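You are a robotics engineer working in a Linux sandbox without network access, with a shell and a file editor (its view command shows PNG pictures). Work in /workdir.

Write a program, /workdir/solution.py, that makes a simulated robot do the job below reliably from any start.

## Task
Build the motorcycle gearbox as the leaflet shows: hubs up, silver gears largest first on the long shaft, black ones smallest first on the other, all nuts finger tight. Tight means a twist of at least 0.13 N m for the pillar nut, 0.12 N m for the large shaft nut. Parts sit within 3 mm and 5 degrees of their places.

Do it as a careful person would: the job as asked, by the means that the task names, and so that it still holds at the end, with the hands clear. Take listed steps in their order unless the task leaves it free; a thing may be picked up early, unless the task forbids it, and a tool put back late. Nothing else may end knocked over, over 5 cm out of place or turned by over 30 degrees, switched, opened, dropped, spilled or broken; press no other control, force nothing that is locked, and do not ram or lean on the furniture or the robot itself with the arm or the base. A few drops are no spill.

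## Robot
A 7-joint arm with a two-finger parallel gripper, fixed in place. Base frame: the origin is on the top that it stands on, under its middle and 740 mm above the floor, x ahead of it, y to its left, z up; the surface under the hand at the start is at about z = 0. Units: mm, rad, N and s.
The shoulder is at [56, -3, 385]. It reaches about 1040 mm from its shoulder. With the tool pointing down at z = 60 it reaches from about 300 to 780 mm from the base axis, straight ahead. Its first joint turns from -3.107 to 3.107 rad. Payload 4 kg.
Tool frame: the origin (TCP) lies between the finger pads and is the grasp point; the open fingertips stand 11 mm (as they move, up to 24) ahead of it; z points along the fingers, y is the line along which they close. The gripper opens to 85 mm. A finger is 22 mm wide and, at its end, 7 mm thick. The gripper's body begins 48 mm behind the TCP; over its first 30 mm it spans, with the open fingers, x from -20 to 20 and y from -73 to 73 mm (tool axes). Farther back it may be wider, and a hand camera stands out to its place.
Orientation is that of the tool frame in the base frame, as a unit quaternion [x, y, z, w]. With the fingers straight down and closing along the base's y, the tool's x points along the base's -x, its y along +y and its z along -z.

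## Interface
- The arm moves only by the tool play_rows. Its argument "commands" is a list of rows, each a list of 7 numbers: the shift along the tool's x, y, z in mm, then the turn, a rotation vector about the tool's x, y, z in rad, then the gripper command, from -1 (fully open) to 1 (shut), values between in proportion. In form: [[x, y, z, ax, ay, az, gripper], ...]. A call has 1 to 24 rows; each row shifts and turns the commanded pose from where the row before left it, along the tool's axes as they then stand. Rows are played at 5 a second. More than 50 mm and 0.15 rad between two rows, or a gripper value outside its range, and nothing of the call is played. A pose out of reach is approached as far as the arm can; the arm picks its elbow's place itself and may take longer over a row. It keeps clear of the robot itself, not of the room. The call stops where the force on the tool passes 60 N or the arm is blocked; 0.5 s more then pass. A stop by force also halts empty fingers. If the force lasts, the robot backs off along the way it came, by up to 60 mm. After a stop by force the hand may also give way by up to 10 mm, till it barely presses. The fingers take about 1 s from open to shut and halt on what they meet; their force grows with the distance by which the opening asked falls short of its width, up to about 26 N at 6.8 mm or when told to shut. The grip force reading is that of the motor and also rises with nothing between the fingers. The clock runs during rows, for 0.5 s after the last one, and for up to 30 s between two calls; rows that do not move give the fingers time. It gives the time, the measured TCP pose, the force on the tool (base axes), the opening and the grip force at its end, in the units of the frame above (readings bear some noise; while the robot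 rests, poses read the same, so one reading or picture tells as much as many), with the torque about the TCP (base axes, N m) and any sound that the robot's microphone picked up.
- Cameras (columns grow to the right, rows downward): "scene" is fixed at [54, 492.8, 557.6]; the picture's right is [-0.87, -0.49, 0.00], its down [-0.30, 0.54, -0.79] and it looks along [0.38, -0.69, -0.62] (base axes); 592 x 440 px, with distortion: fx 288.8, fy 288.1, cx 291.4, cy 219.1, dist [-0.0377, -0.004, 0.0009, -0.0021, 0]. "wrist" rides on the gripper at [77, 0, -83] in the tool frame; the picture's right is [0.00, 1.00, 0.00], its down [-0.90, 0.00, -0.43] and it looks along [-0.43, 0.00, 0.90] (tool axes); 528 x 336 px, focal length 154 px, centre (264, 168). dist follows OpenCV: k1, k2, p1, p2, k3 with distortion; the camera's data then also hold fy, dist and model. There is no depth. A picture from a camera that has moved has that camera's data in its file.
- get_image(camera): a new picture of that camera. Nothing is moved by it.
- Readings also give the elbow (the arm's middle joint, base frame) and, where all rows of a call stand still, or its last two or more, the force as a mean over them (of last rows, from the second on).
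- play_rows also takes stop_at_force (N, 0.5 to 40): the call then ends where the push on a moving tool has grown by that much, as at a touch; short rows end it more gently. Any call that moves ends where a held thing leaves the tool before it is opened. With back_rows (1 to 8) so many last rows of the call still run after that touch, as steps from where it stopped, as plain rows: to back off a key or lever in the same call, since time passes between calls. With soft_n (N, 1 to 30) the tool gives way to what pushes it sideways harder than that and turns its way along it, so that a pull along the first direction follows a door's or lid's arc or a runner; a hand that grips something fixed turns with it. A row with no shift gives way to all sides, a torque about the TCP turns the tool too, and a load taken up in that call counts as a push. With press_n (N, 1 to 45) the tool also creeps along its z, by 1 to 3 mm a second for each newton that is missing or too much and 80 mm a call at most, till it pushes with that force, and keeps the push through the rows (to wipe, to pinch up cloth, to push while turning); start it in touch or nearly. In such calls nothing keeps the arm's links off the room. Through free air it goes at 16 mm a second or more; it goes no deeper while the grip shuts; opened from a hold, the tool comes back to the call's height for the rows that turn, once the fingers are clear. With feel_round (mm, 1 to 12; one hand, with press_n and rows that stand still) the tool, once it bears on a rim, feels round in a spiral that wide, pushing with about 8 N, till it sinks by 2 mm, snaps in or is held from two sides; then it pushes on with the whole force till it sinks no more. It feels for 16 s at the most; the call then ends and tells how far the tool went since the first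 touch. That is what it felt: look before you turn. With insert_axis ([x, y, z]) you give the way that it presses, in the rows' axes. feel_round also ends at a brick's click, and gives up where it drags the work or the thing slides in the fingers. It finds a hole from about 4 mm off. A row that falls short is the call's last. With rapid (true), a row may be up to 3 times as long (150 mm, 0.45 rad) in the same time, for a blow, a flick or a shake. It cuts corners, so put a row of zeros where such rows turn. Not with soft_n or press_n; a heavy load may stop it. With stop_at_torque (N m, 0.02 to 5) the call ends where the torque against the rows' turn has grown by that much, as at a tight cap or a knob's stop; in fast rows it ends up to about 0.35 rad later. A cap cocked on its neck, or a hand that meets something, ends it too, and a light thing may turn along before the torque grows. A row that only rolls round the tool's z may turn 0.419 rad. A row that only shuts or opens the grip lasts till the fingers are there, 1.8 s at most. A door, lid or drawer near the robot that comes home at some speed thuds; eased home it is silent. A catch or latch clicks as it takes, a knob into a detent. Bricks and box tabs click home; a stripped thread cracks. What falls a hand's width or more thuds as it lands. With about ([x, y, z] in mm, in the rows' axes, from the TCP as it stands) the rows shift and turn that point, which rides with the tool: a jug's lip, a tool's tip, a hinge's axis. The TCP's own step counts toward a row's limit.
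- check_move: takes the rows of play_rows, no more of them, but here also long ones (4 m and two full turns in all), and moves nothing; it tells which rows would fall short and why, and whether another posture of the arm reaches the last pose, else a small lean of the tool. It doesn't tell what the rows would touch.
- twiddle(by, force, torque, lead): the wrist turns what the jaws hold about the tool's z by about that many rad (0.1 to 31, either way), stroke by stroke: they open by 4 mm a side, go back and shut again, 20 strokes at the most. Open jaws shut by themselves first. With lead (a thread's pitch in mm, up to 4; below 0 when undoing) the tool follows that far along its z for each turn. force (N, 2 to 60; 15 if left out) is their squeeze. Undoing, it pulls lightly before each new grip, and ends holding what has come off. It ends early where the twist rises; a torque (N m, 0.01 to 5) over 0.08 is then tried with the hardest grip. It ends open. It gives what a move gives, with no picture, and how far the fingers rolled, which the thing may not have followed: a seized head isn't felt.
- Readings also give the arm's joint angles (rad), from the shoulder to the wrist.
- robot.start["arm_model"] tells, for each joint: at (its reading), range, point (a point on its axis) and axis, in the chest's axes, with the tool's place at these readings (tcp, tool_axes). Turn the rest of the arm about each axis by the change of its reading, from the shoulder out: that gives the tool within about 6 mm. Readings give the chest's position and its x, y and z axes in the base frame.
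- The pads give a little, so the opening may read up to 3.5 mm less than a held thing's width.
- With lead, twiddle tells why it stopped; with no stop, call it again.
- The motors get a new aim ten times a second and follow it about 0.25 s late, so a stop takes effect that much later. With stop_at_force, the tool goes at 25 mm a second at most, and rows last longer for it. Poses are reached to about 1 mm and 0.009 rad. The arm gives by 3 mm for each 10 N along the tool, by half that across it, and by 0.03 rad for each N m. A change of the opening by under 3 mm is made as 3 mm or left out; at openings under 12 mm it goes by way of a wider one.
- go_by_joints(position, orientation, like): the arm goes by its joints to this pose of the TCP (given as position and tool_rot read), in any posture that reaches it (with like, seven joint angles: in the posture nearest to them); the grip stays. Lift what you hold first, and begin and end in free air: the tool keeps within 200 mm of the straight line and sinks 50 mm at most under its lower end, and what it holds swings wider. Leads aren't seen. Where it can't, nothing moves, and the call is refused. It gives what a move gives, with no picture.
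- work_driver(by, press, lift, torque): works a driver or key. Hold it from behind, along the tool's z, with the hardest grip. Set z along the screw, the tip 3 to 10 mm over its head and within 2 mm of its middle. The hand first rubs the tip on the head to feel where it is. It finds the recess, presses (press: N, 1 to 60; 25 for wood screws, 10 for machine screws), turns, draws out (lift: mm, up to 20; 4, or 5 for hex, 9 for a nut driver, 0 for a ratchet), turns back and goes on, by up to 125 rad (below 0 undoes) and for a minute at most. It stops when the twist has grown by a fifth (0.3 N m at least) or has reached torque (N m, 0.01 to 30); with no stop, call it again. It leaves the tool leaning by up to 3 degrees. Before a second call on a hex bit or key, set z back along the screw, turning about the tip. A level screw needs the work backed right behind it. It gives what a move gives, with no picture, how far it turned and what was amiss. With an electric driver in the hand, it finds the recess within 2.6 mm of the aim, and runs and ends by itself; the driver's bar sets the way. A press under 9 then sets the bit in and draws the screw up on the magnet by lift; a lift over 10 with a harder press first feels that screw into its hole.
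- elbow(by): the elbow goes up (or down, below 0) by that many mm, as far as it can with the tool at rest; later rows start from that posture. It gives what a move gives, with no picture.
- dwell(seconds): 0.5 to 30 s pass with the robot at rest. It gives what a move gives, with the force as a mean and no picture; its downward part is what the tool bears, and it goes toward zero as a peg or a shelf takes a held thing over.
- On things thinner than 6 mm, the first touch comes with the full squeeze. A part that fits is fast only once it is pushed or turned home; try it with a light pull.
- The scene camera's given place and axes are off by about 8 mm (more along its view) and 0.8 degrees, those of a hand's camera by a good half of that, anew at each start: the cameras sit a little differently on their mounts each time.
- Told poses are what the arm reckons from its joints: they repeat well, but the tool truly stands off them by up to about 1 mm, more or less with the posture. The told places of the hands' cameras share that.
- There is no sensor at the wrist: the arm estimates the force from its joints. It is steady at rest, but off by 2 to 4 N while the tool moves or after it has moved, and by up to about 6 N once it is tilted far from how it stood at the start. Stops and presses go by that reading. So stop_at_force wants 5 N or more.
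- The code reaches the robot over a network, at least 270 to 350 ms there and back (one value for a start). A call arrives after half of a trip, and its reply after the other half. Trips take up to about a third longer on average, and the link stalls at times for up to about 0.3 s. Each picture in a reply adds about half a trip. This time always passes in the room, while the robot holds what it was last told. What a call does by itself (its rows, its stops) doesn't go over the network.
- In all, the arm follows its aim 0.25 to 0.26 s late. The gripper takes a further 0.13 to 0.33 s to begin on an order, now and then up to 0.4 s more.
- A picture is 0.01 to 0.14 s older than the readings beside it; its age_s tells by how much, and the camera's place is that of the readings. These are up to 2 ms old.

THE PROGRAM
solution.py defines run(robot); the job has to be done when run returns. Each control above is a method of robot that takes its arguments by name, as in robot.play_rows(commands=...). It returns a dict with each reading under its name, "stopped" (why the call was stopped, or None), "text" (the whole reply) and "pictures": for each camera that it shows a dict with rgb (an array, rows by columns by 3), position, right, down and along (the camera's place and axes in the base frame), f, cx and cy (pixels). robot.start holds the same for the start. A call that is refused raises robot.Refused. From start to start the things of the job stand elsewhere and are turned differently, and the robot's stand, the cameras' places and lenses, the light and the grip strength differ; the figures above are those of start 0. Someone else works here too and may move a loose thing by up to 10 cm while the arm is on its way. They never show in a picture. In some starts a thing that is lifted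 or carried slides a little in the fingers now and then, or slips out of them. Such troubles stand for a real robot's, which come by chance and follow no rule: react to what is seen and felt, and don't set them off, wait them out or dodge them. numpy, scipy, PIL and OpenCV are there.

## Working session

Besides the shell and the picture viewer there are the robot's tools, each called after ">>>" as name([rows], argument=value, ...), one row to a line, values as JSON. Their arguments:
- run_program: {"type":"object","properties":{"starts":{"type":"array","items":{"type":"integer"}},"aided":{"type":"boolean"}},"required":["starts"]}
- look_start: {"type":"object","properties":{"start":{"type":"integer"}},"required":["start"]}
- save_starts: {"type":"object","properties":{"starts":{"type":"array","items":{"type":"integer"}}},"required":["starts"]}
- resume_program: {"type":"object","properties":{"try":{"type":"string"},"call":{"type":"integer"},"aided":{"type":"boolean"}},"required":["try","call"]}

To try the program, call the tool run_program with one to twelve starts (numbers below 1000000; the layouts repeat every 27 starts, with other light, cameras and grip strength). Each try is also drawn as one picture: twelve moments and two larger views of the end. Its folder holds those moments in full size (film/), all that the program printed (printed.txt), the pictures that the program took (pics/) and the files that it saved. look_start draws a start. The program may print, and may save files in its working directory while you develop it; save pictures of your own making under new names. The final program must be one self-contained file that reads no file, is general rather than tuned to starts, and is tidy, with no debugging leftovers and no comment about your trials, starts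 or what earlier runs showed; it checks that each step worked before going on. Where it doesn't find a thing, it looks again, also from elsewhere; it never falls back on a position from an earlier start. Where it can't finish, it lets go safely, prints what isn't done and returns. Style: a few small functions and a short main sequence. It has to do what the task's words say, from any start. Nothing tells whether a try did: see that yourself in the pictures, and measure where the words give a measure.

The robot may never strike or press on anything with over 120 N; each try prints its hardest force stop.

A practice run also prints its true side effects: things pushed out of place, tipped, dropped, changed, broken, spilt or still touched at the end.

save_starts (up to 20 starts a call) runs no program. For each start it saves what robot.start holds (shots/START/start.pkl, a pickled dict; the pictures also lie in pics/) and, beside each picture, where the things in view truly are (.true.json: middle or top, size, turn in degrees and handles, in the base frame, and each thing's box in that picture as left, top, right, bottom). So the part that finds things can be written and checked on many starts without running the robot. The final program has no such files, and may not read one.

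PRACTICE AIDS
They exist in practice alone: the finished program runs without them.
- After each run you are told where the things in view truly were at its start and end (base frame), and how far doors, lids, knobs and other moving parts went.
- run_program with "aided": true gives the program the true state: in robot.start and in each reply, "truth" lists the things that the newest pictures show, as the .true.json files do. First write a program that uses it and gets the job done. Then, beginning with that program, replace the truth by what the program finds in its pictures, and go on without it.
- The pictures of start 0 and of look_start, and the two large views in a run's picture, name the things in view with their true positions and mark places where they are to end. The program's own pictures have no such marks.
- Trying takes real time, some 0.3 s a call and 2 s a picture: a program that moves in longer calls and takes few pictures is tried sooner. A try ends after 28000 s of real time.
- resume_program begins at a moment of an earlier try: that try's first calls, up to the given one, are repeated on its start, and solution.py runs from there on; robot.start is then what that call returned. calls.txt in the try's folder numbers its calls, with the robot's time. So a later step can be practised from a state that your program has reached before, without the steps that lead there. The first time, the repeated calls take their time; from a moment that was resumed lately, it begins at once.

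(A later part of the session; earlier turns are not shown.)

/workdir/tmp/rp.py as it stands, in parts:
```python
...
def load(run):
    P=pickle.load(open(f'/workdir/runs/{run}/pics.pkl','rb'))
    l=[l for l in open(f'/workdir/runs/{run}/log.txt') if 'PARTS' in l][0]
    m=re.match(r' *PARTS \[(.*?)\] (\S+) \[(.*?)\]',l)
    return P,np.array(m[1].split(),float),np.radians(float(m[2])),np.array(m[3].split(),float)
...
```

```bash
cd /workdir; cat src/e_worker.py
```

```text
# ---------------------------------------------------------------- looking and getting about

class Scout(Arm):
    """The arm with its hand camera and what it has found out about the bench."""

    def __init__(self, robot, wanted):
        super().__init__(robot)
        self.wanted = wanted        # the kinds still to be fitted, the next one first
        self.fixed = STAND          # balls of all that stays where it is
        self.load = []              # the box round what the hand holds
        self.pictures, self.mount = [], np.zeros(6)
        self.space, self.spots = Space(), []

    def parts(self):
        return identify(self.spots, self.wanted)

    def candidates(self):
        """The spots taken for the next kind."""
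        return [spot for kind, spot in zip(self.wanted, self.parts()) if spot and kind is self.wanted[0]]

    def known(self, but=None):
        return np.vstack([self.fixed, *(spot.balls() for spot in self.parts() if spot and spot is not but)])

    def obstacles(self, but=None):
        return np.vstack([self.known(but), self.space.clutter(self.known())])

    def gaps(self, balls, boxes, p, R):
        """For each pose, the least of what the arm has to spare in reach and in room (mm)."""
        p, R = np.array(p), np.broadcast_to(R, (len(p), 3, 3))
        q, spare = posture(p, R)
        gaps = np.minimum(self.space.wall_gaps(p, R), np.where(spare < 0, spare - 50, spare + 2))
        able = spare >= 0
        if able.any():
            gaps[able] = np.minimum(gaps[able], clearance(balls, boxes, *pose_at(q[able])))
        return gaps

    def routes(self, p, R):
        """Ways to a pose as lists of joint angles: straight, then higher and nearer to the robot."""
        start, goal = self.joints(), posture(p, R)[0]
        yield [start, goal]
        for reach, rise in product((1000, 560, 430), (0, 40, 90, 150, 220)):
            height, vias = min(max(self.p[2], p[2]) + rise, 380), []
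            for end, axes, q in (self.p, self.R, start), (p, R, goal):
                via = SHOULDER + (end - SHOULDER) * min(1, reach / apart(end, SHOULDER))
                via[2] = max(end[2], height)
                if np.linalg.norm(via - end) > 20:
                    vias.append(np.clip(wrist_like(posture(via, axes)[0], q), -JOINT_LIMITS, JOINT_LIMITS))
            yield [start, *vias, goal]

    def best_route(self, p, R):
        """The first route that is clear, else the clearest, and how far it comes too near to something (mm)."""
        balls, boxes, rated = self.obstacles(), hand_boxes(0, self.opening) + self.load, []
        for stops in self.routes(p, R):
            path = pose_at(np.vstack([np.linspace(a, b, 16) for a, b in zip(stops, stops[1:])]))
            gaps = np.minimum(clearance(balls, boxes, *path), self.space.wall_gaps(*path[:2]))
            lack = np.maximum(min(25, gaps[0] - 4, gaps[-1] - 4) - gaps, 0)
            rated.append((np.sum(lack ** 2), len(rated), stops, min(0, gaps[0], gaps[-1]) - gaps.min()))
            if not lack.any():
                break
        return min(rated)[2:]

    def travel(self, p, R):
        stops, _ = self.best_route(p, R)
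        if not all(map(self.swing, stops[1:])):
            raise Trouble('a move was cut short')

    def take_in(self, picture):
        view = View(picture, self.mount)
        self.space.carve(view)
        self.spots = track(self.spots, view)
        return view

    def look(self):
        self.pictures.append(self.robot.get_image(camera='wrist')['pictures']['wrist'])
        return self.take_in(self.pictures[-1])

    def look_at(self, target, nearest, swivel=0.):
        """Take a picture from as straight above and as near as can be; None if there is no such pose."""
        swivels, lean, distance = (values.ravel() for values in np.meshgrid(
            np.radians(np.arange(-150, 181, 30)), np.radians([-30, -20, -10, 0, 15, 30, 45, 60]),
            nearest + np.array([0, 40, 90, 150, 230])))
        R = tool_axes(azimuth(target) + swivel + swivels, lean)
        aside = np.clip(lean, -.14, .26)
        p = target - np.einsum('nij,nj->ni', R, CAMERA + distance[:, None] * turn('Y', -aside)[..., 2])
        q, spare = posture(p, R)
        awkward = 2 * abs(q[:, 4]) + 20 * np.maximum(q[:, 0] - 1.4, 0) + 20 * np.maximum(-q[:, 1], 0)
        cost = 10 * abs(lean) + 30 * abs(lean - aside) + 3 * abs(swivels) + distance / 20 + awkward
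        balls, boxes = self.obstacles(), hand_boxes(0, self.opening)
        for i in np.argsort(cost):
            if spare[i] > 0 and self.gaps(balls, boxes, p[i:i + 1], R[i])[0] > 15:
                self.travel(p[i], R[i])
                return self.look()
        return None

    def sweep(self, height, swivel=0., enough=lambda: False):
        """Look over the bench, beginning near the hand."""
        allowed = True
        self.space.seen_from[:] = np.inf
        while not enough() and (place := self.space.next_look(self.p, height, allowed)) is not None:
            allowed = allowed & (apart(self.space.places, place) > 100)
            self.look_at(place, height, swivel)

    def look_round(self, place):
        """Look from high up at the room all round a place, since what hasn't been seen counts as solid."""
        for way in circle(6):
            self.look_at(place + 100 * way, 400)

    def calibrate(self):
        """Correct the camera's mount, and go through all pictures again."""
        self.mount = self.mount + mount_error(filter(None, self.parts()))
        self.space, self.spots = Space(), []
        for picture in self.pictures:
            self.take_in(picture)

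    def confirm(self, spot, swivel, aside=0):
        """Take a close look at a spot, from above or from somewhat aside; whether it shows."""
        aim = spot.foot + aside * level(azimuth(spot.foot) + swivel)
        view = self.look_at(aim, 170 + spot.kind.radius + spot.kind.height, swivel)
        if not (view and spot.seen_in(view)):
            spot.doubt(.5)
        return view and spot.seen_in(view)

    def study(self):
        """Map the bench and the parts; the middle of the gearbox's base and its heading."""
        self.look()
        self.sweep(420)
        rough = self.space.reddest()
        for offset, swivel, distance in ((-100j, -1.6, 330), (0, -1.6, 280), (70, 0, 300), (-70, 0, 330),
                                         (0, 1.6, 280), (100j, 1.6, 330)):
            self.look_at(rough + abs(offset) * level(azimuth(rough) + np.angle(offset)), distance, swivel)
        self.calibrate()
        base = locate_base((View(picture, self.mount) for picture in self.pictures), rough)
        if not base:
            raise Trouble('the base is not in sight')
        return base

    def take_stock(self):
        """Look for missing parts and check the doubtful ones, so that none is in the way unawares."""
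        for swivel in 0, 1.2, -1.2:
            self.sweep(320, swivel, lambda: all(self.parts()))
            for spot in filter(None, self.parts()):
                if spot.score() < 15:
                    self.confirm(spot, swivel)

    def find(self):
        """The spot of the next part, fresh from a close look; None if it doesn't show."""
        for swivel, aside in (0, 0), (0, 70), (1.2, 70), (-1.2, 70), (.6, 0), (-.6, -70):
            self.sweep(320, swivel, self.candidates)
            spot = max(self.candidates(), key=lambda spot: (spot.kind.height, spot.score()), default=None)
            if not spot:
                break
            if self.confirm(spot, swivel, aside) and spot in self.candidates():
                return spot
        return None

    def find_tumbled(self):
        """Take for the next part whatever has newly come to lie on the bench."""
        for swivel in 0, 1.6, -1.6, .8, -.8:
            if (place := self.space.newcomer(self.known(), 2)) is not None:
                self.look_at(place, 230, swivel)
        view, place = self.look(), self.space.newcomer(self.known(), 5)
        if place is None:
            raise Trouble(f'the {self.wanted[0].name} is not in sight')
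        self.spots.append(Spot(ROUND))
        self.spots[-1].add(view, {self.wanted[0]: (12, place, 0.)})
        return self.spots[-1]
```

```bash
cd /workdir; cat src/f_job.py; cat tmp/dbg.py
```

```text
# ---------------------------------------------------------------- the job

# A part goes on the post `along` the base's middle line. Its foot meets the post at the height `entry`
# and ends at `seat`; a nut is screwed for the last `thread` mm of the way.
Step = namedtuple('Step', 'kind along seat entry thread pitch', defaults=(0, 0))
LONG, SHORT, PILLARS = 21, -21, (70, -70)
STEPS = [*(step for silver, black, seat in zip(SILVER_GEARS, BLACK_GEARS, (23, 41, 59, 77))
           for step in (Step(silver, LONG, seat, 139), Step(black, SHORT, seat, 116))),
         *(Step(SLEEVE, along, 20, 122.5) for along in PILLARS),
         Step(BRIDGE, 0, 96, 122.5), Step(BEARING, LONG, 100, 139), Step(BEARING, SHORT, 100, 116),
         *(Step(PILLAR_NUT, along, 108, 122.5, 7, 1.25) for along in PILLARS),
         Step(SPROCKET, LONG, 109, 139), Step(SHAFT_NUT, LONG, 125, 139, 8, 1.5)]
BASE = np.array(slab((-117, -55), (117, 55), 6, 3) + slab((-97, -47), (97, 47), 22, 5)
                + column(LONG, 0, 20, 139, 7) + column(SHORT, 0, 20, 116, 7)
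                + column(PILLARS[0], 0, 20, 122.5, 5) + column(PILLARS[1], 0, 20, 122.5, 5))
OVER = 165.     # a foot at this height passes over the posts
TOUCH = 7       # N
TIGHT = .18     # N m: what the nuts need, and the error of the reading
LEANS = np.radians([0, 8, -8, 15, -15, 22, -22, 30, -30, 38, -38, 45, 52, 58])
FLAT_LEANS = np.radians([70, 64, 58])   # a gear gripped like this
TIPPED = np.radians(-65)                # and let go like this tips over

# How the tool is to stand, the least room that leaves, and how it takes the part on (a slant, a height or an angle).
Way = namedtuple('Way', 'worth gap heading lean extent', defaults=(0,))


def headings(kind, yaw):
    """The headings at which the jaws close on a part properly."""
    degrees = {BRIDGE: [0, 180], ASKEW: [-27, 27, 153, 207], LYING: [0, 180], ENDWAYS: [90, 270]}
    return yaw + np.radians(degrees.get(kind, range(0, 360, 15)))


def grip_pose(kind, foot, heading, lean):
    """Where the tool grips a part: the lowest corner of the fingertips at the kind's floor, and near its axis."""
    R, edge = tool_axes(heading, lean), -7 * np.clip(lean / .26, -1, 1)
    point = foot + (kind.floor + (11 - abs(edge)) * abs(np.sin(lean))) * UP
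    return point + kind.beyond * np.sign(lean) * level(heading) - R @ [edge, 0, tip_ahead(kind.width)], R


def lift(heading, slant):
    """The way up after a grip."""
    return -80 * tool_axes(heading, slant)[:, 2]


def held_as(kind, lean):
    """A gripped part's foot in the tool frame, and the lean at which the part is upright."""
    p, R = grip_pose(kind, np.zeros(3), 0., lean)
    if kind is LYING:
        return ([38 * np.sign(lean), 0, 9.5] - p) @ R, lean - np.copysign(np.pi / 2, lean)
    return -p @ R, lean


class Planner(Scout):
    """Chooses how the tool stands for each part of the job."""

    def __init__(self, robot):
        super().__init__(robot, [step.kind for step in STEPS])
        self.middle = self.yaw = None
        self.misses = []    # the place and way of each grip that failed

    def prepare(self):
        self.jaws(30)
        self.line(np.r_[self.p[:2], max(self.p[2], 340)])
        self.middle, self.yaw = self.study()
        self.fixed = np.vstack([STAND, np.c_[self.middle + BASE[:, :3] @ turn('Z', self.yaw).T, BASE[:, 3]]])
        self.take_stock()

    def post(self, step, height):
        return self.middle + step.along * level(self.yaw) + height * UP

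    def missed(self, foot):
        return [way for place, way in self.misses if apart(place, foot) < 15]

    def way_to_take(self, kind, foot, heading, lean, balls):
        """The extent is the slant of the lift: steep, or where that lacks room, back the way that the hand came.
        A way like one that has failed here counts as tighter."""
        p, R = grip_pose(kind, foot, heading, lean)
        steep = np.clip(lean, -.3, .3)
        stops = [p, p - 45 * R[:, 2], p - 90 * R[:, 2], p + lift(heading, steep) / 2, p + lift(heading, steep)]
        gaps = self.gaps(balls, hand_boxes(kind.width, kind.gape), stops, R)
        gap, slant = max((gaps.min(), steep), (min(*gaps[:3], 2) - 2, lean))
        for way in self.missed(foot):
            if between(way.heading, heading) < .6 and abs(way.lean - lean) < .2:
                gap = min(gap, 2) - 3
        return Way(min(gap, 12) - between(heading, azimuth(foot)), gap, heading, lean, slant)

    def way_to_fit(self, step, hold, heading, lean, balls):
        """The extent is the lowest height to which the hand can bring the part's foot."""
        R, rest = tool_axes(heading, lean), step.seat + step.thread
        drops = np.array([0] if step.thread else [38, 30, 24, 18, 14, 10, 6, 3, 0])
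        heights = np.r_[OVER, step.entry, rest + drops[drops <= max(step.entry - 14 - rest, 10)]]
        stops = [self.post(step, height) - R @ hold for height in heights]
        gaps = np.minimum.accumulate(self.gaps(balls, hand_boxes(step.kind.width + 3, step.kind.width + 10), stops, R))
        last = np.flatnonzero(gaps >= min(gaps[2], 2))[-1]
        worth = min(gaps[last], 6) - (heights[last] - rest) / 5 - between(heading, azimuth(stops[0]))
        return Way(worth, gaps[last], heading, lean, heights[last])

    def plan(self, step, spot):
        """The ways to take the part and to fit it, at one lean: with room, little lean and little drop."""
        balls, plans = self.obstacles(but=spot), []
        there, here = (balls[apart(balls, place) < 450] for place in (spot.foot, self.middle))
        for lean in LEANS[abs(LEANS) > .45] if spot.kind is LYING else LEANS:
            hold, upright = held_as(spot.kind, lean)
            cost = 2 * max(abs(lean), abs(upright))
            if not plans or max(plans)[0] < 2 - cost:
                take = max(self.way_to_take(spot.kind, spot.foot, h, lean, there) for h in headings(spot.kind, spot.yaw))
                fit = max(self.way_to_fit(step, hold, h, upright, here) for h in headings(step.kind, self.yaw))
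                drop = fit.extent - step.seat - step.thread
                plans.append((min(take.gap / 2 - .5, fit.gap, 2) - cost - drop / 20, take, fit))
        return max(plans)[1:]

    def plan_shift(self, spot, kinds, leans):
        """The roomiest way to grip a part as one of these kinds, and a free place in easy reach to bring it to."""
        balls = self.obstacles(but=spot)
        kind, take = max(((kind, self.way_to_take(kind, spot.foot, heading, lean, balls))
                          for kind in kinds for heading, lean in product(headings(kind, spot.yaw), leans)),
                         key=lambda pair: min(pair[1].gap, 10) - abs(pair[1].lean - leans[0]))
        free = np.minimum(self.space.CELL * ndimage.distance_transform_edt(~self.space.under(balls)), self.space.inland - 40)
        awkward = abs(apart(self.space.places, SHOULDER) - 520) / 4 + 40 * abs(azimuth(self.space.places))
        return kind, take, self.space.best(np.minimum(free, 110) - awkward)

    def way_to_screw(self, step):
        """The longest stroke, at the least lean, that the arm can make round the nut."""
        balls, boxes, ways = self.obstacles(), hand_boxes(step.kind.width + 3, step.kind.gape), []
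        balls = balls[apart(balls, self.middle) < 450]
        for stroke, lean, heading in product(np.radians([180, 120, 60]), LEANS[:9], headings(step.kind, 0)):
            bound = 3 + stroke / 2 - 5 * abs(lean)
            if not ways or max(ways).worth < bound:
                p, R = map(np.array, zip(*(grip_pose(step.kind, self.post(step, step.seat), h, lean)
                                           for h in heading - np.linspace(0, stroke, 7))))
                q, spare = posture(p, R)
                if spare.min() > 0 and abs(np.diff(q, axis=0)).max() < 1:
                    gap = self.gaps(balls, boxes, np.vstack([p, p + 45 * UP]), np.vstack([R, R])).min()
                    ways.append(Way(bound + min(gap - 2, 0) + min(spare.min() / 40 - 1, 0), gap, heading, lean, stroke))
        if not ways:
            raise Stuck(f'the {step.kind.name} is out of reach')
        return max(ways)


class Fitter(Planner):
    """Takes the parts and fits them."""
    attempt = taken_at = None   # the place and way of the latest grip, and the tool's pose in it

    def holds(self, kind):
        return kind.width - 4 < self.width() < kind.gape - 6

    def grip(self, spot, kind, way):
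        """Hover for a last look, go down and shut the jaws."""
        foot, heading = spot.foot, way.heading
        self.jaws(kind.gape)
        p, R = grip_pose(kind, foot, heading, way.lean)
        self.travel(p - 90 * R[:, 2], R)
        self.look()
        if spot.family not in (ROUND, SLEEVE):
            heading = min(headings(kind, spot.yaw), key=lambda h: between(h, way.heading))
        if spot not in self.candidates() or apart(spot.foot, foot) > 10 or between(heading, way.heading) > .13:
            raise Trouble(f'the {kind.name} is no longer where it was')
        if self.way_to_take(kind, spot.foot, heading, way.lean, self.obstacles(but=spot)).gap < min(way.gap - 4, 0):
            raise Trouble(f'something is in the way of the {kind.name}')
        p, R = grip_pose(kind, spot.foot, heading, way.lean)
        self.follow([(p - 40 * R[:, 2], R)])
        self.line(p, stop_at_force=TOUCH)
        if np.linalg.norm(self.p - p) < 3.5:
            self.jaws(0)
        if self.opening or not self.holds(kind):
            raise Trouble(f'the fingers missed the {kind.name}')

    def take(self, spot, kind, way):
        """Grip the part and lift it."""
        self.attempt = spot.foot, way
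        try:
            self.grip(spot, kind, way)
        except Trouble:
            self.misses.append(self.attempt)
            raise
        points = (spot.balls()[:, :3] - self.p) @ self.R
        self.load, self.taken_at = [(points.min(0), points.max(0), 0)], (self.p, self.R)
        self.space.solid[:, self.space.under(spot.balls())] = False
        self.spots.remove(spot)
        if not (self.line(self.p + lift(way.heading, way.extent)) and self.holds(kind)):
            raise Trouble(f'the {kind.name} did not come up')

    def shift(self, spot, kind, take, place, lean):
        """Bring a part to another place."""
        balls = self.obstacles(but=spot)
        put = max(self.way_to_take(kind, place, heading, lean, balls) for heading in headings(SLEEVE, 0))
        if min(take.gap, put.gap) < -12:
            self.misses.append((spot.foot, take))
            raise Trouble(f'the {kind.name} is out of reach')
        self.take(spot, kind, take)
        self.set_down(*grip_pose(kind, place, put.heading, lean))

    def make_room(self, spot, kinds):
        kind, take, place = self.plan_shift(spot, kinds, LEANS)
        self.shift(spot, kind, take, place, take.lean)
        raise Trouble(f'there is no room to fit the {kind.name}')

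    def turn_over(self, spot, kind, leans):
        """Let a part go at a slant, so that it tips over; one that isn't in the open is first brought there."""
        kind, take, place = self.plan_shift(spot, [kind], leans)
        if apart(place, spot.foot) > 100:
            self.make_room(spot, [kind])
        self.shift(spot, kind, take, place + 50 * UP, TIPPED)
        raise Trouble(f'the {kind.name} does not lie upright')

    def lower(self, step, hold, way):
        """Lower the held part along its post, feeling for the way; the height that its foot came to on the post."""
        def height():
            return (self.p + self.R @ hold)[2]
        goal = way.extent - 3 * (way.extent == step.seat + step.thread)
        for reach in 4, 4, 7, 7, None:
            if apart(self.p + self.R @ hold, self.post(step, 0)) > 9:   # it would slide down beside the post
                return step.entry
            self.line(self.p + (goal - height()) * UP, stop_at_force=TOUCH)
            if height() < way.extent + 2 or not reach or not self.holds(step.kind):
                return height()
            if step.kind in BLACK_GEARS and height() < step.seat + 13:  # tooth on tooth
                self.line(self.p - 2 * UP)
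                for angle in .26, -.52, .26:
                    self.twist(self.post(step, 0), angle)
            else:
                self.feel(reach, 8 if height() > step.entry - 4 else 12)

    def press_home(self, step, way):
        """Straddle the post and press on the part just let go; how far it is felt to stand above its seat."""
        kind = step.kind
        opening = 14 if kind is SLEEVE else 20 if kind.width < 30 else 24
        p, R = grip_pose(kind, self.post(step, step.seat + kind.height - kind.floor), way.heading, way.lean)
        if kind.width < opening + 4 or self.gaps(self.fixed, hand_boxes(opening, opening)[1:], [p], R)[0] < 1:
            return 0
        for force in 12, 25:
            self.line(np.r_[self.p[:2], max(self.p[2] + kind.height - kind.floor, p[2]) + 8])
            self.jaws(opening)
            self.line(np.r_[self.p[:2], p[2] - 5], stop_at_force=force)
            if self.p[2] < p[2] + 3:
                return 0
        return self.p[2] - p[2]

    def regrip(self, step, hold, height):
        self.jaws(step.kind.width + 10)
        self.line(self.post(step, height) - self.R @ hold, stop_at_force=TOUCH)
        self.jaws(0)
        if not self.holds(step.kind):
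            raise Trouble(f'the {step.kind.name} is not on its post')

    def check_fall(self, step, hold, way):
        """Make sure that a part which slipped out right over its post has fallen on to it."""
        def on_bench():
            return len(self.candidates()) == self.wanted.count(step.kind)
        if way.extent == step.seat + step.thread:
            self.regrip(step, hold, way.extent)
            return self.let_go()
        self.withdraw()
        self.sweep(320, enough=on_bench)
        if on_bench():
            raise Trouble(f'the {step.kind.name} slipped from the fingers')

    def put_on(self, step, hold, way):
        """Bring the held part on to its post and down to its seat, gripping it anew where it hangs."""
        R = tool_axes(way.heading, way.lean)
        self.travel(self.post(step, OVER) - R @ hold, R)
        for _ in range(3):
            height, held = self.lower(step, hold, way), self.holds(step.kind)
            if height > step.entry - 4 and held:
                self.misses.append(self.attempt)
                raise Trouble(f'the {step.kind.name} does not go on')
            self.let_go()
            if height > step.entry - 4:
                return self.check_fall(step, hold, way)
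            if height < step.seat + 2 or not (excess := self.press_home(step, way)):
                return None
            self.regrip(step, hold, step.seat + excess)
        raise Stuck(f'the {step.kind.name} does not go down to its seat')

    def torque(self, centre):
        """The torque on the tool about the upright through `centre`."""
        return self.now['moment'][2] + np.cross(self.p - centre, self.now['force'])[2] / 1000

    def stroke(self, kind, centre, angle):
        """Grip the nut, turn it and let go: the angle made, and the torque that it bore at the end."""
        idle = self.torque(centre)
        self.jaws(0)
        if not self.holds(kind):
            raise Trouble(f'the {kind.name} is not on its post')
        made = self.twist(centre, -angle, stop_at_torque=.25)
        for _ in range(15 if self.now['stopped'] else 0):
            made += self.twist(centre, -.04)
            if self.torque(centre) - idle > TIGHT + .12:
                break
        borne = self.torque(centre)
        self.jaws(kind.gape)
        return -made, borne - self.torque(centre)

    def screw(self, step):
        """Turn the nut down its thread, stroke by stroke, until it is tight."""
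        centre, way, torques = self.post(step, step.seat), self.way_to_screw(step), [0]
        p, R = grip_pose(step.kind, centre, way.heading, way.lean)
        self.persist(self.reach_down, p, R)
        to_go = 2 * np.pi * (step.thread / step.pitch + .3)
        for _ in range(int(3 * to_go / way.extent)):
            angle, torque = self.stroke(step.kind, centre, way.extent)
            to_go -= angle
            if to_go < 0 and min(torque, max(torques[-4:])) > TIGHT:
                return
            torques.append(torque)
            turns = turn('Z', np.linspace(-angle, 0, int(abs(angle) / .13) + 2)[1:])
            if not self.follow((centre + Z @ (p - centre), Z @ R) for Z in turns):
                self.persist(self.reach_down, p, R)
        raise Stuck(f'the {step.kind.name} does not get tight')

    def let_go(self):
        self.load = []
        self.jaws(max(self.width() + 10, 29))

    def reach_down(self, p, R, height=45):
        self.travel(p + height * UP, R)
        self.line(p, stop_at_force=TOUCH)

    def set_down(self, p, R):
        self.reach_down(p - 3 * UP, R, 83)
        self.let_go()

    def rise(self, height):
        if self.p[2] < height - 3:
            self.line(np.r_[self.p[:2], height])

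    def withdraw(self):
        """Put back what the hand still holds, and rise clear of the work."""
        if self.load and self.width() > 10:
            self.rise(OVER + 70)
        if self.load and self.width() > 10:
            self.set_down(*self.taken_at)
        if not self.opening:
            self.let_go()
        self.rise(OVER + 30)

    def find_upright(self):
        """The spot of the next part. One that doesn't show, or fails time and again, may lie on its hub or edge."""
        spot = self.find()
        misses = len(self.missed(spot.foot)) if spot and spot.kind in ROUND else 0
        if misses == 2 and spot.kind.teeth:
            self.turn_over(spot, spot.kind.upturned(), FLAT_LEANS)
        if misses % 3 == 2 or not spot:
            self.turn_over(spot or self.find_tumbled(), self.wanted[0].tumbled(), LEANS)
        return spot

    def fit(self, step):
        post = self.post(step, 0)[:2]
        if step.kind.teeth > apart(post, post.clip(*PLATE)) + 5:
            raise Stuck(f"the robot's own stand leaves no room for the {step.kind.name} on its shaft")
        spot = self.find_upright()
        take, way = self.plan(step, spot)
        if take.gap < -2:
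            self.look_round(spot.foot)
            take, way = self.plan(step, spot)
        if min(take.gap, way.gap) < -12:
            self.make_room(spot, [spot.kind, *{LYING: [ENDWAYS], BRIDGE: [ASKEW]}.get(spot.kind, [])])
        self.take(spot, spot.kind, take)
        self.put_on(step, held_as(spot.kind, take.lean)[0], way)
        if step.thread:
            self.screw(step)
        self.fixed = np.vstack([self.fixed, step.kind.balls(self.post(step, step.seat), self.yaw)])
        self.wanted.pop(0)
        self.misses.clear()

    def persist(self, action, *arguments):
        """Do something, beginning anew from above after each setback."""
        for _ in range(16):
            try:
                self.withdraw()
                return action(*arguments)
            except Trouble as trouble:
                reason = str(trouble)
        raise Stuck(reason)


def run(robot):
    fitter = Fitter(robot)
    try:
        fitter.persist(fitter.prepare)
        for step in STEPS:
            fitter.persist(fitter.fit, step)
        print('The gearbox is built.')
    except (Stuck, robot.Refused) as reason:
        print(f'Stopped: {reason}. Not done:', ', '.join(kind.name for kind in fitter.wanted))
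    with suppress(Stuck, robot.Refused):
        fitter.persist(fitter.rise, 280)


# ======== practice wrapper
import time, pickle, traceback, functools
np.set_printoptions(precision=1, suppress=True, linewidth=220)
_L = {'f': None, 'n': 0, 'd': 0, 'pics': 0}
def _log(*a):
    if _L['f'] is None: _L['f'] = open('log.txt', 'w')
    print(' ' * _L['d'], *a, file=_L['f'], flush=True)
def _s(x):
    if isinstance(x, Step): return f'{x.kind.name}@{x.along}'
    if isinstance(x, Kind): return x.name
    if isinstance(x, Spot): return f'<{x.kind.name} {x.foot} y{np.degrees(x.yaw):.0f} s{x.scores[x.kind]:.0f} n{len(x.sightings)}>'
    if isinstance(x, Way): return f'(gap {x.gap:.1f} h{np.degrees(x.heading):.0f} l{np.degrees(x.lean):.0f} z{x.extent:.1f})'
    if isinstance(x, (tuple, list)): return ' '.join(map(_s, x))
    if isinstance(x, np.ndarray): return str(x) if x.ndim == 1 else f'h{np.degrees(np.arctan2(x[0,1],-x[1,1])):.0f}l{np.degrees(np.arcsin(x[2,0])):.0f}'
    if isinstance(x, float): return f'{x:.2f}'
    if isinstance(x, View) or callable(x): return ''
    return str(x)
def _wrap(cls, name, result=False):
    f = getattr(cls, name)
    @functools.wraps(f)
    def g(self, *a, **k):
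        if not result: _log(f'{name} {_s(a)} [call {_L["n"]} t={self.now["clock"]:.0f} pic {_L["pics"]}]')
        _L['d'] += 1
        try: r = f(self, *a, **k)
        except Trouble as e:
            if not hasattr(e, 'told'): e.told = 1; _log('TROUBLE', e)
            raise
        finally: _L['d'] -= 1
        if result: _log(f'{name} -> {_s(r)}')
        if name == 'fit': _log('DONE', _s(a), [(t['centre'], t.get('tilt')) for t in self.now.get('truth', []) if t['name'].endswith(a[0].kind.name)])
        if name == 'prepare': _log('PARTS', self.middle, np.degrees(self.yaw), self.mount, _s(self.parts()))
        return r
    setattr(cls, name, g)
for _n in 'prepare fit take put_on regrip check_fall turn_over make_room screw withdraw set_down look_at travel'.split():
    if hasattr(Fitter, _n): _wrap(Fitter, _n)
for _n in 'find find_tumbled plan plan_shift way_to_screw stroke lower press_home'.split(): _wrap(Fitter, _n, True)
_br = Fitter.best_route
def _best_route(self, p, R):
    r = _br(self, p, R)
    if r[1] > 0: _log(f'TIGHT route {r[1]:.0f} n{len(r[0])} from {_s(self.p)} {_s(self.R)}')
    return r
Fitter.best_route = _best_route
class _Robot:
    def __init__(s, r): s.r, s.start, s.Refused = r, r.start, r.Refused
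    def __getattr__(s, name):
        def call(**k):
            try: o = getattr(s.r, name)(**k)
            except s.r.Refused as e: _log('refused', name, str(e)[:100]); raise
            _L['n'] += 1
            if name == 'get_image': _L['pics'] += 1; s.pics.append(o['pictures']['wrist']); return o
            std = ('clock', 'position', 'tool_rot', 'force', 'moment', 'gripper_width', 'grip_force', 'joint angles', 'elbow', 'joints allow', 'chest', 'stops so', 'mean force', 'truth')
            extra = ' '.join(l for l in o['text'].split('\n') if not l.startswith(std))[:230]
            opts = {a: b for a, b in k.items() if a in ('stop_at_force', 'stop_at_torque', 'feel_round')}
            if name != 'go_by_joints' or o['stopped'] or extra or np.linalg.norm(o['force']) > 10:
                _log(f'. {_L["n"]} {len(k.get("commands", []))}r {opts or ""} p={np.array(o["position"])} F={np.array(o["force"])} Mz={o["moment"][2]} w={o["gripper_width"]} q3={o["joint angles"][2]:.1f} {extra}' + (f' q={o["joint angles"]}' if name == 'go_by_joints' else ''))
            return o
        return call
_run = run
def run(robot):
    r = _Robot(robot); r.pics = []
    try: _run(r)
    except Exception: _log('CRASH', traceback.format_exc()); print('CRASH', traceback.format_exc()[-400:])
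    finally:
        pickle.dump(r.pics, open('pics.pkl', 'wb')); _log('END cpu', time.process_time())
```

```bash
cd /workdir; ls runs | tail -12; for d in runs/030*; do echo == $d; grep -E "TROUBLE|left the|TIGHT|END" $d/log.txt | cut -c1-150 | uniq -c | head -40; done; head -50 runs/030_start282/log.txt | cut -c1-330
```

```text
027_start267
027_start269
028_start270
028_start271
028_start278
028_start282
029_start282
029_start297
029_start298
030_start282
030_start297
030_start298
== runs/030_start282
      4     TROUBLE a move was cut short
      1    TROUBLE a move was cut short
      1    TROUBLE the smallest black gear does not go on
      1    TROUBLE the fingers missed the smallest black gear
      1     TROUBLE the fingers missed the smallest black gear
      1    TROUBLE the smallest black gear does not go on
      2    TROUBLE the fingers missed the smallest black gear
      1    TROUBLE the smallest black gear does not go on
      1     TROUBLE the fingers missed the smallest black gear
      2    TROUBLE the fingers missed the smallest black gear
      4    TROUBLE the smallest black gear does not lie upright
      1  END cpu 56.905872797
== runs/030_start297
      2    TROUBLE the fingers missed the smallest black gear
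      1      TROUBLE the fingers missed the smallest black gear
      2    TROUBLE the fingers missed the smallest black gear
      1     TROUBLE there is no room to fit the smallest black gear
      1    TROUBLE the smallest black gear is no longer where it was
      2    TROUBLE the fingers missed the smallest black gear
      1    TROUBLE the smallest black gear does not lie upright
      1    . 231 0r  p=[ 612.4 -412.   205.5] F=[-1.4  0.6 -1.5] Mz=0.04 w=0.0 q3=-0.0 heard: thud stopped: the held thing left the tool; the commanded pose i
      1    TROUBLE a move was cut short
      1  END cpu 58.410770451
== runs/030_start298
      1    TROUBLE the smallest black gear does not go on
      1    TROUBLE the fingers missed the smallest black gear
      1     TROUBLE the fingers missed the smallest black gear
      1     . 127 0r  p=[467.7 258.4 135.6] F=[-0.8  0.6  0. ] Mz=-0.06 w=0.0 q3=-0.0 stopped: the held thing left the tool; the commanded pose is now the mea
      1     TROUBLE a move was cut short
      1  END cpu 26.031401332
 withdraw  [call 0 t=0 pic 0]
 prepare  [call 0 t=0 pic 0]
  . 1 1r  p=[ 92.9 450.7 395.5] F=[ 0.  -0.1  0. ] Mz=0.0 w=29.5 q3=-0.0 
  . 2 1r  p=[ 92.8 450.7 395.5] F=[ 0.  -0.2 -0.1] Mz=0.0 w=29.5 q3=-0.0 
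  look_at [ 92. 448.   0.] 420 0.00 [call 3 t=3 pic 1]
   travel [125.7 378.7 337. ] h116l0 [call 3 t=3 pic 1]
    . 4 0r  p=[ 97.  444.  388.5] F=[ 0.5 -1.1  1.2] Mz=0.01 w=29.5 q3=-0.0 stopped: the arm was blocked (arm near the robot's body); the commanded pose is now the measured one q=[1.464, 0.347, -0.031, 1.489, 0.012, 1.307, 1.524]
    . 5 9r  p=[ 97.6 442.3 387.2] F=[ 1.3 -1.2  0.8] Mz=0.04 w=29.5 q3=-0.0 stopped in row 2: the arm was blocked (arm near the robot's body); the commanded pose is now the measured one
    TROUBLE a move was cut short
 withdraw  [call 5 t=6 pic 1]
 prepare  [call 5 t=6 pic 1]
  . 6 1r  p=[ 97.4 442.4 387.4] F=[ 1.3 -1.2  0.7] Mz=0.04 w=29.5 q3=-0.0 
  . 7 1r  p=[ 97.4 442.4 387.4] F=[ 1.4 -1.3  0.8] Mz=0.04 w=29.5 q3=-0.0 
  look_at [ 92. 440.   0.] 420 0.00 [call 8 t=8 pic 2]
   travel [125.6 370.7 337. ] h116l-0 [call 8 t=8 pic 2]
    . 9 0r  p=[100.3 436.5 382.1] F=[ 0.  -0.3  1.4] Mz=0.14 w=29.5 q3=-0.0 stopped: the arm was blocked (arm near the robot's body); the commanded pose is now the measured one q=[1.461, 0.335, -0.019, 1.527, 0.007, 1.283, 1.414]
    . 10 8r  p=[101.7 434.2 380.6] F=[-0.4 -2.2  2.2] Mz=0.07 w=29.5 q3=-0.0 stopped in row 2: the arm was blocked (arm near the robot's body); the commanded pose is now the measured one
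    TROUBLE a move was cut short
 withdraw  [call 10 t=12 pic 2]
 prepare  [call 10 t=12 pic 2]
  . 11 1r  p=[101.6 434.2 380.7] F=[-0.5 -2.2  2.2] Mz=0.07 w=29.5 q3=-0.0 
  . 12 1r  p=[101.6 434.2 380.7] F=[-0.5 -2.3  2.3] Mz=0.07 w=29.5 q3=-0.0 
  look_at [100. 432.   0.] 420 0.00 [call 13 t=14 pic 3]
   travel [ 92.9 355.3 337. ] h85l0 [call 13 t=14 pic 3]
    . 14 0r  p=[103.1 431.6 379.6] F=[-0.8 -1.7  0.1] Mz=0.0 w=29.5 q3=-0.0 stopped: the arm was blocked (arm near the robot's body); the commanded pose is now the measured one q=[1.459, 0.328, -0.014, 1.546, 0.003, 1.271, 1.346]
    . 15 12r  p=[103.  431.6 379.3] F=[-0.6 -1.8  0. ] Mz=0.01 w=29.5 q3=-0.0 stopped in row 1: the arm was blocked (arm near the robot's body); the commanded pose is now the measured one
    TROUBLE a move was cut short
 withdraw  [call 15 t=17 pic 3]
 prepare  [call 15 t=17 pic 3]
  . 16 1r  p=[103.  431.6 379.4] F=[-0.8 -1.7  0.1] Mz=0.0 w=29.5 q3=-0.0 
  . 17 1r  p=[103.  431.6 379.4] F=[-0.7 -1.8  0.1] Mz=0.01 w=29.5 q3=-0.0 
  look_at [100. 432.   0.] 420 0.00 [call 18 t=19 pic 4]
   travel [ 92.9 355.3 337. ] h85l0 [call 18 t=19 pic 4]
    . 19 0r  p=[103.3 430.9 379. ] F=[-1.1 -1.7  0.5] Mz=0.02 w=29.5 q3=-0.0 stopped: the arm was blocked (arm near the robot's body); the commanded pose is now the measured one q=[1.459, 0.328, -0.012, 1.55, 0.003, 1.271, 1.33]
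    . 20 12r  p=[100.  410.9 366.6] F=[-1.2 -2.2  0. ] Mz=0.05 w=29.5 q3=-0.0 stopped in row 5: the arm was blocked (arm near the robot's body); the commanded pose is now the measured one
    TROUBLE a move was cut short
 withdraw  [call 20 t=22 pic 4]
 prepare  [call 20 t=22 pic 4]
  . 21 1r  p=[100.  410.8 366.3] F=[-1.3 -2.2 -0.1] Mz=0.05 w=29.5 q3=-0.0 
  . 22 1r  p=[100.  410.8 366.4] F=[-1.3 -2.2 -0.1] Mz=0.05 w=29.5 q3=-0.0 
  look_at [100. 408.   0.] 420 0.00 [call 23 t=24 pic 5]
   travel [ 92.5 331.4 337. ] h84l0 [call 23 t=24 pic 5]
  look_at [332. 168.   0.] 420 0.00 [call 25 t=29 pic 6]
   travel [266.5 127.5 337. ] h32l0 [call 25 t=29 pic 6]
  look_at [556. 280.   0.] 420 0.00 [call 27 t=33 pic 7]
   travel [488.9 242.1 337. ] h29l0 [call 27 t=33 pic 7]
  look_at [660.  16.   0.] 420 0.00 [call 29 t=36 pic 8]
   travel [583.   13.9 337. ] h2l-0 [call 29 t=36 pic 8]
  look_at [404. 520.   0.] 420 0.00 [call 31 t=39 pic 9]
   travel [361.5 455.8 337. ] h57l0 [call 31 t=39 pic 9]
```

```bash
cd /workdir; ls runs/030_start282 runs/030_start282/film | head -40; ls shots | tr '\n' ' '; python - <<'E'
import pickle,glob,numpy as np
for s in range(27):
    try: d=pickle.load(open(f'shots/{s}/start.pkl','rb'))
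    except Exception as e: continue
    print(s, d['position'], d['joint angles'], np.round(d['pictures']['scene']['position']))
E
grep -l "robot's body" runs/02[2-9]*/log.txt runs/03*/log.txt
```

```text
runs/030_start282:
calls.txt
film
film.png
log.txt
pics
pics.pkl
printed.txt
solution.py

runs/030_start282/film:
00_0s.png
01_22s.png
02_64s.png
03_88s.png
04_124s.png
05_172s.png
06_252s.png
07_316s.png
08_400s.png
09_502s.png
10_695s.png
11_797s.png
0 1 10 11 12 13 14 15 16 17 18 19 2 20 21 22 23 24 25 26 27 28 29 3 4 5 6 7 8 9 0 [282.1, -363.6, 384.0] [-0.956, 0.302, 0.096, 1.569, -0.031, 1.274, -2.086] [ 54. 493. 558.]
1 [506.4, 247.6, 309.5] [0.241, 0.6, -0.447, 1.408, 0.267, 1.192, 2.426] [  51. -642.  557.]
2 [142.6, 437.1, 393.8] [1.353, 0.342, -0.038, 1.482, 0.012, 1.319, 1.749] [219. 647. 714.]
3 [62.2, 422.2, 357.3] [1.511, 0.319, -0.07, 1.635, 0.023, 1.187, 1.557] [400. 494. 714.]
4 [281.4, -420.4, 349.9] [-1.052, 0.438, 0.056, 1.477, -0.024, 1.227, -2.03] [  54. -497.  715.]
5 [186.9, 420.4, 330.3] [1.201, 0.382, -0.103, 1.637, 0.042, 1.124, 1.827] [400. 498. 714.]
6 [462.3, 285.1, 375.2] [0.463, 0.48, -0.248, 1.346, 0.117, 1.33, 2.429] [ 403. -643.  716.]
7 [459.4, 6.9, 406.6] [-0.829, 0.794, -1.689, 1.567, 0.789, 1.658, 2.318] [  51. -493.  557.]
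8 [423.6, 205.6, 327.5] [0.112, 0.393, -0.555, 1.7, 0.227, 1.112, 2.41] [ 223. -494.  556.]
9 [334.0, 367.1, 356.2] [0.85, 0.401, -0.112, 1.52, 0.045, 1.222, 2.173] [ 51. 642. 557.]
10 [564.1, -97.5, 303.8] [0.318, 0.686, 0.908, 1.445, -0.548, 1.276, -2.503] [218. 494. 715.]
11 [532.5, -110.1, 340.2] [0.319, 0.581, 0.92, 1.484, -0.469, 1.307, -2.499] [ 223. -494.  716.]
12 [269.0, 472.2, 317.0] [1.199, 0.56, 0.079, 1.386, -0.045, 1.197, 2.028] [ 399. -491.  719.]
13 [537.3, 83.5, 329.8] [-0.387, 0.679, -0.995, 1.459, 0.576, 1.314, 2.491] [ 403. -492.  557.]
14 [432.4, 306.7, 384.2] [0.588, 0.442, -0.155, 1.368, 0.068, 1.339, 2.396] [399. 498. 714.]
15 [393.0, -345.0, 386.2] [-0.6, 0.429, 0.319, 1.388, -0.134, 1.346, -2.218] [  53. -494.  556.]
16 [291.6, -403.3, 382.5] [-1.0, 0.391, 0.079, 1.443, -0.031, 1.309, -2.061] [225. 494. 718.]
17 [455.5, -61.4, 408.1] [0.461, 0.271, 0.813, 1.611, -0.202, 1.346, -2.761] [ 57. 497. 557.]
18 [495.4, 141.2, 379.8] [-0.236, 0.52, -0.887, 1.45, 0.405, 1.36, 2.471] [  57. -497.  717.]
19 [435.2, 100.5, 398.2] [-0.532, 0.407, -1.127, 1.621, 0.374, 1.354, 2.489] [ 222. -496.  554.]
20 [471.8, 48.9, 335.8] [-0.649, 0.621, -1.236, 1.682, 0.611, 1.283, 2.426] [ 56. 646. 715.]
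21 [561.7, 63.3, 322.7] [-0.403, 0.738, -0.998, 1.391, 0.621, 1.344, 2.531] [218. 496. 554.]
22 [309.4, -382.8, 315.0] [-0.967, 0.431, 0.044, 1.607, -0.021, 1.103, -2.126] [401. 492. 717.]
23 [461.9, 285.7, 332.7] [0.401, 0.524, -0.346, 1.433, 0.182, 1.218, 2.374] [  57. -495.  558.]
24 [477.8, 259.1, 373.3] [0.382, 0.478, -0.274, 1.356, 0.129, 1.323, 2.482] [221. 494. 556.]
25 [416.0, 160.0, 372.1] [-0.208, 0.34, -0.843, 1.684, 0.267, 1.237, 2.447] [ 48. 499. 554.]
26 [428.7, -167.0, 394.5] [0.072, 0.272, 0.656, 1.627, -0.171, 1.299, -2.527] [ 402. -641.  559.]
runs/022_start156/log.txt
runs/024_start164/log.txt
runs/025_start203/log.txt
runs/026_start228/log.txt
runs/026_start241/log.txt
runs/026_start242/log.txt
runs/027_start264/log.txt
runs/027_start269/log.txt
runs/028_start282/log.txt
runs/029_start282/log.txt
runs/030_start282/log.txt
```

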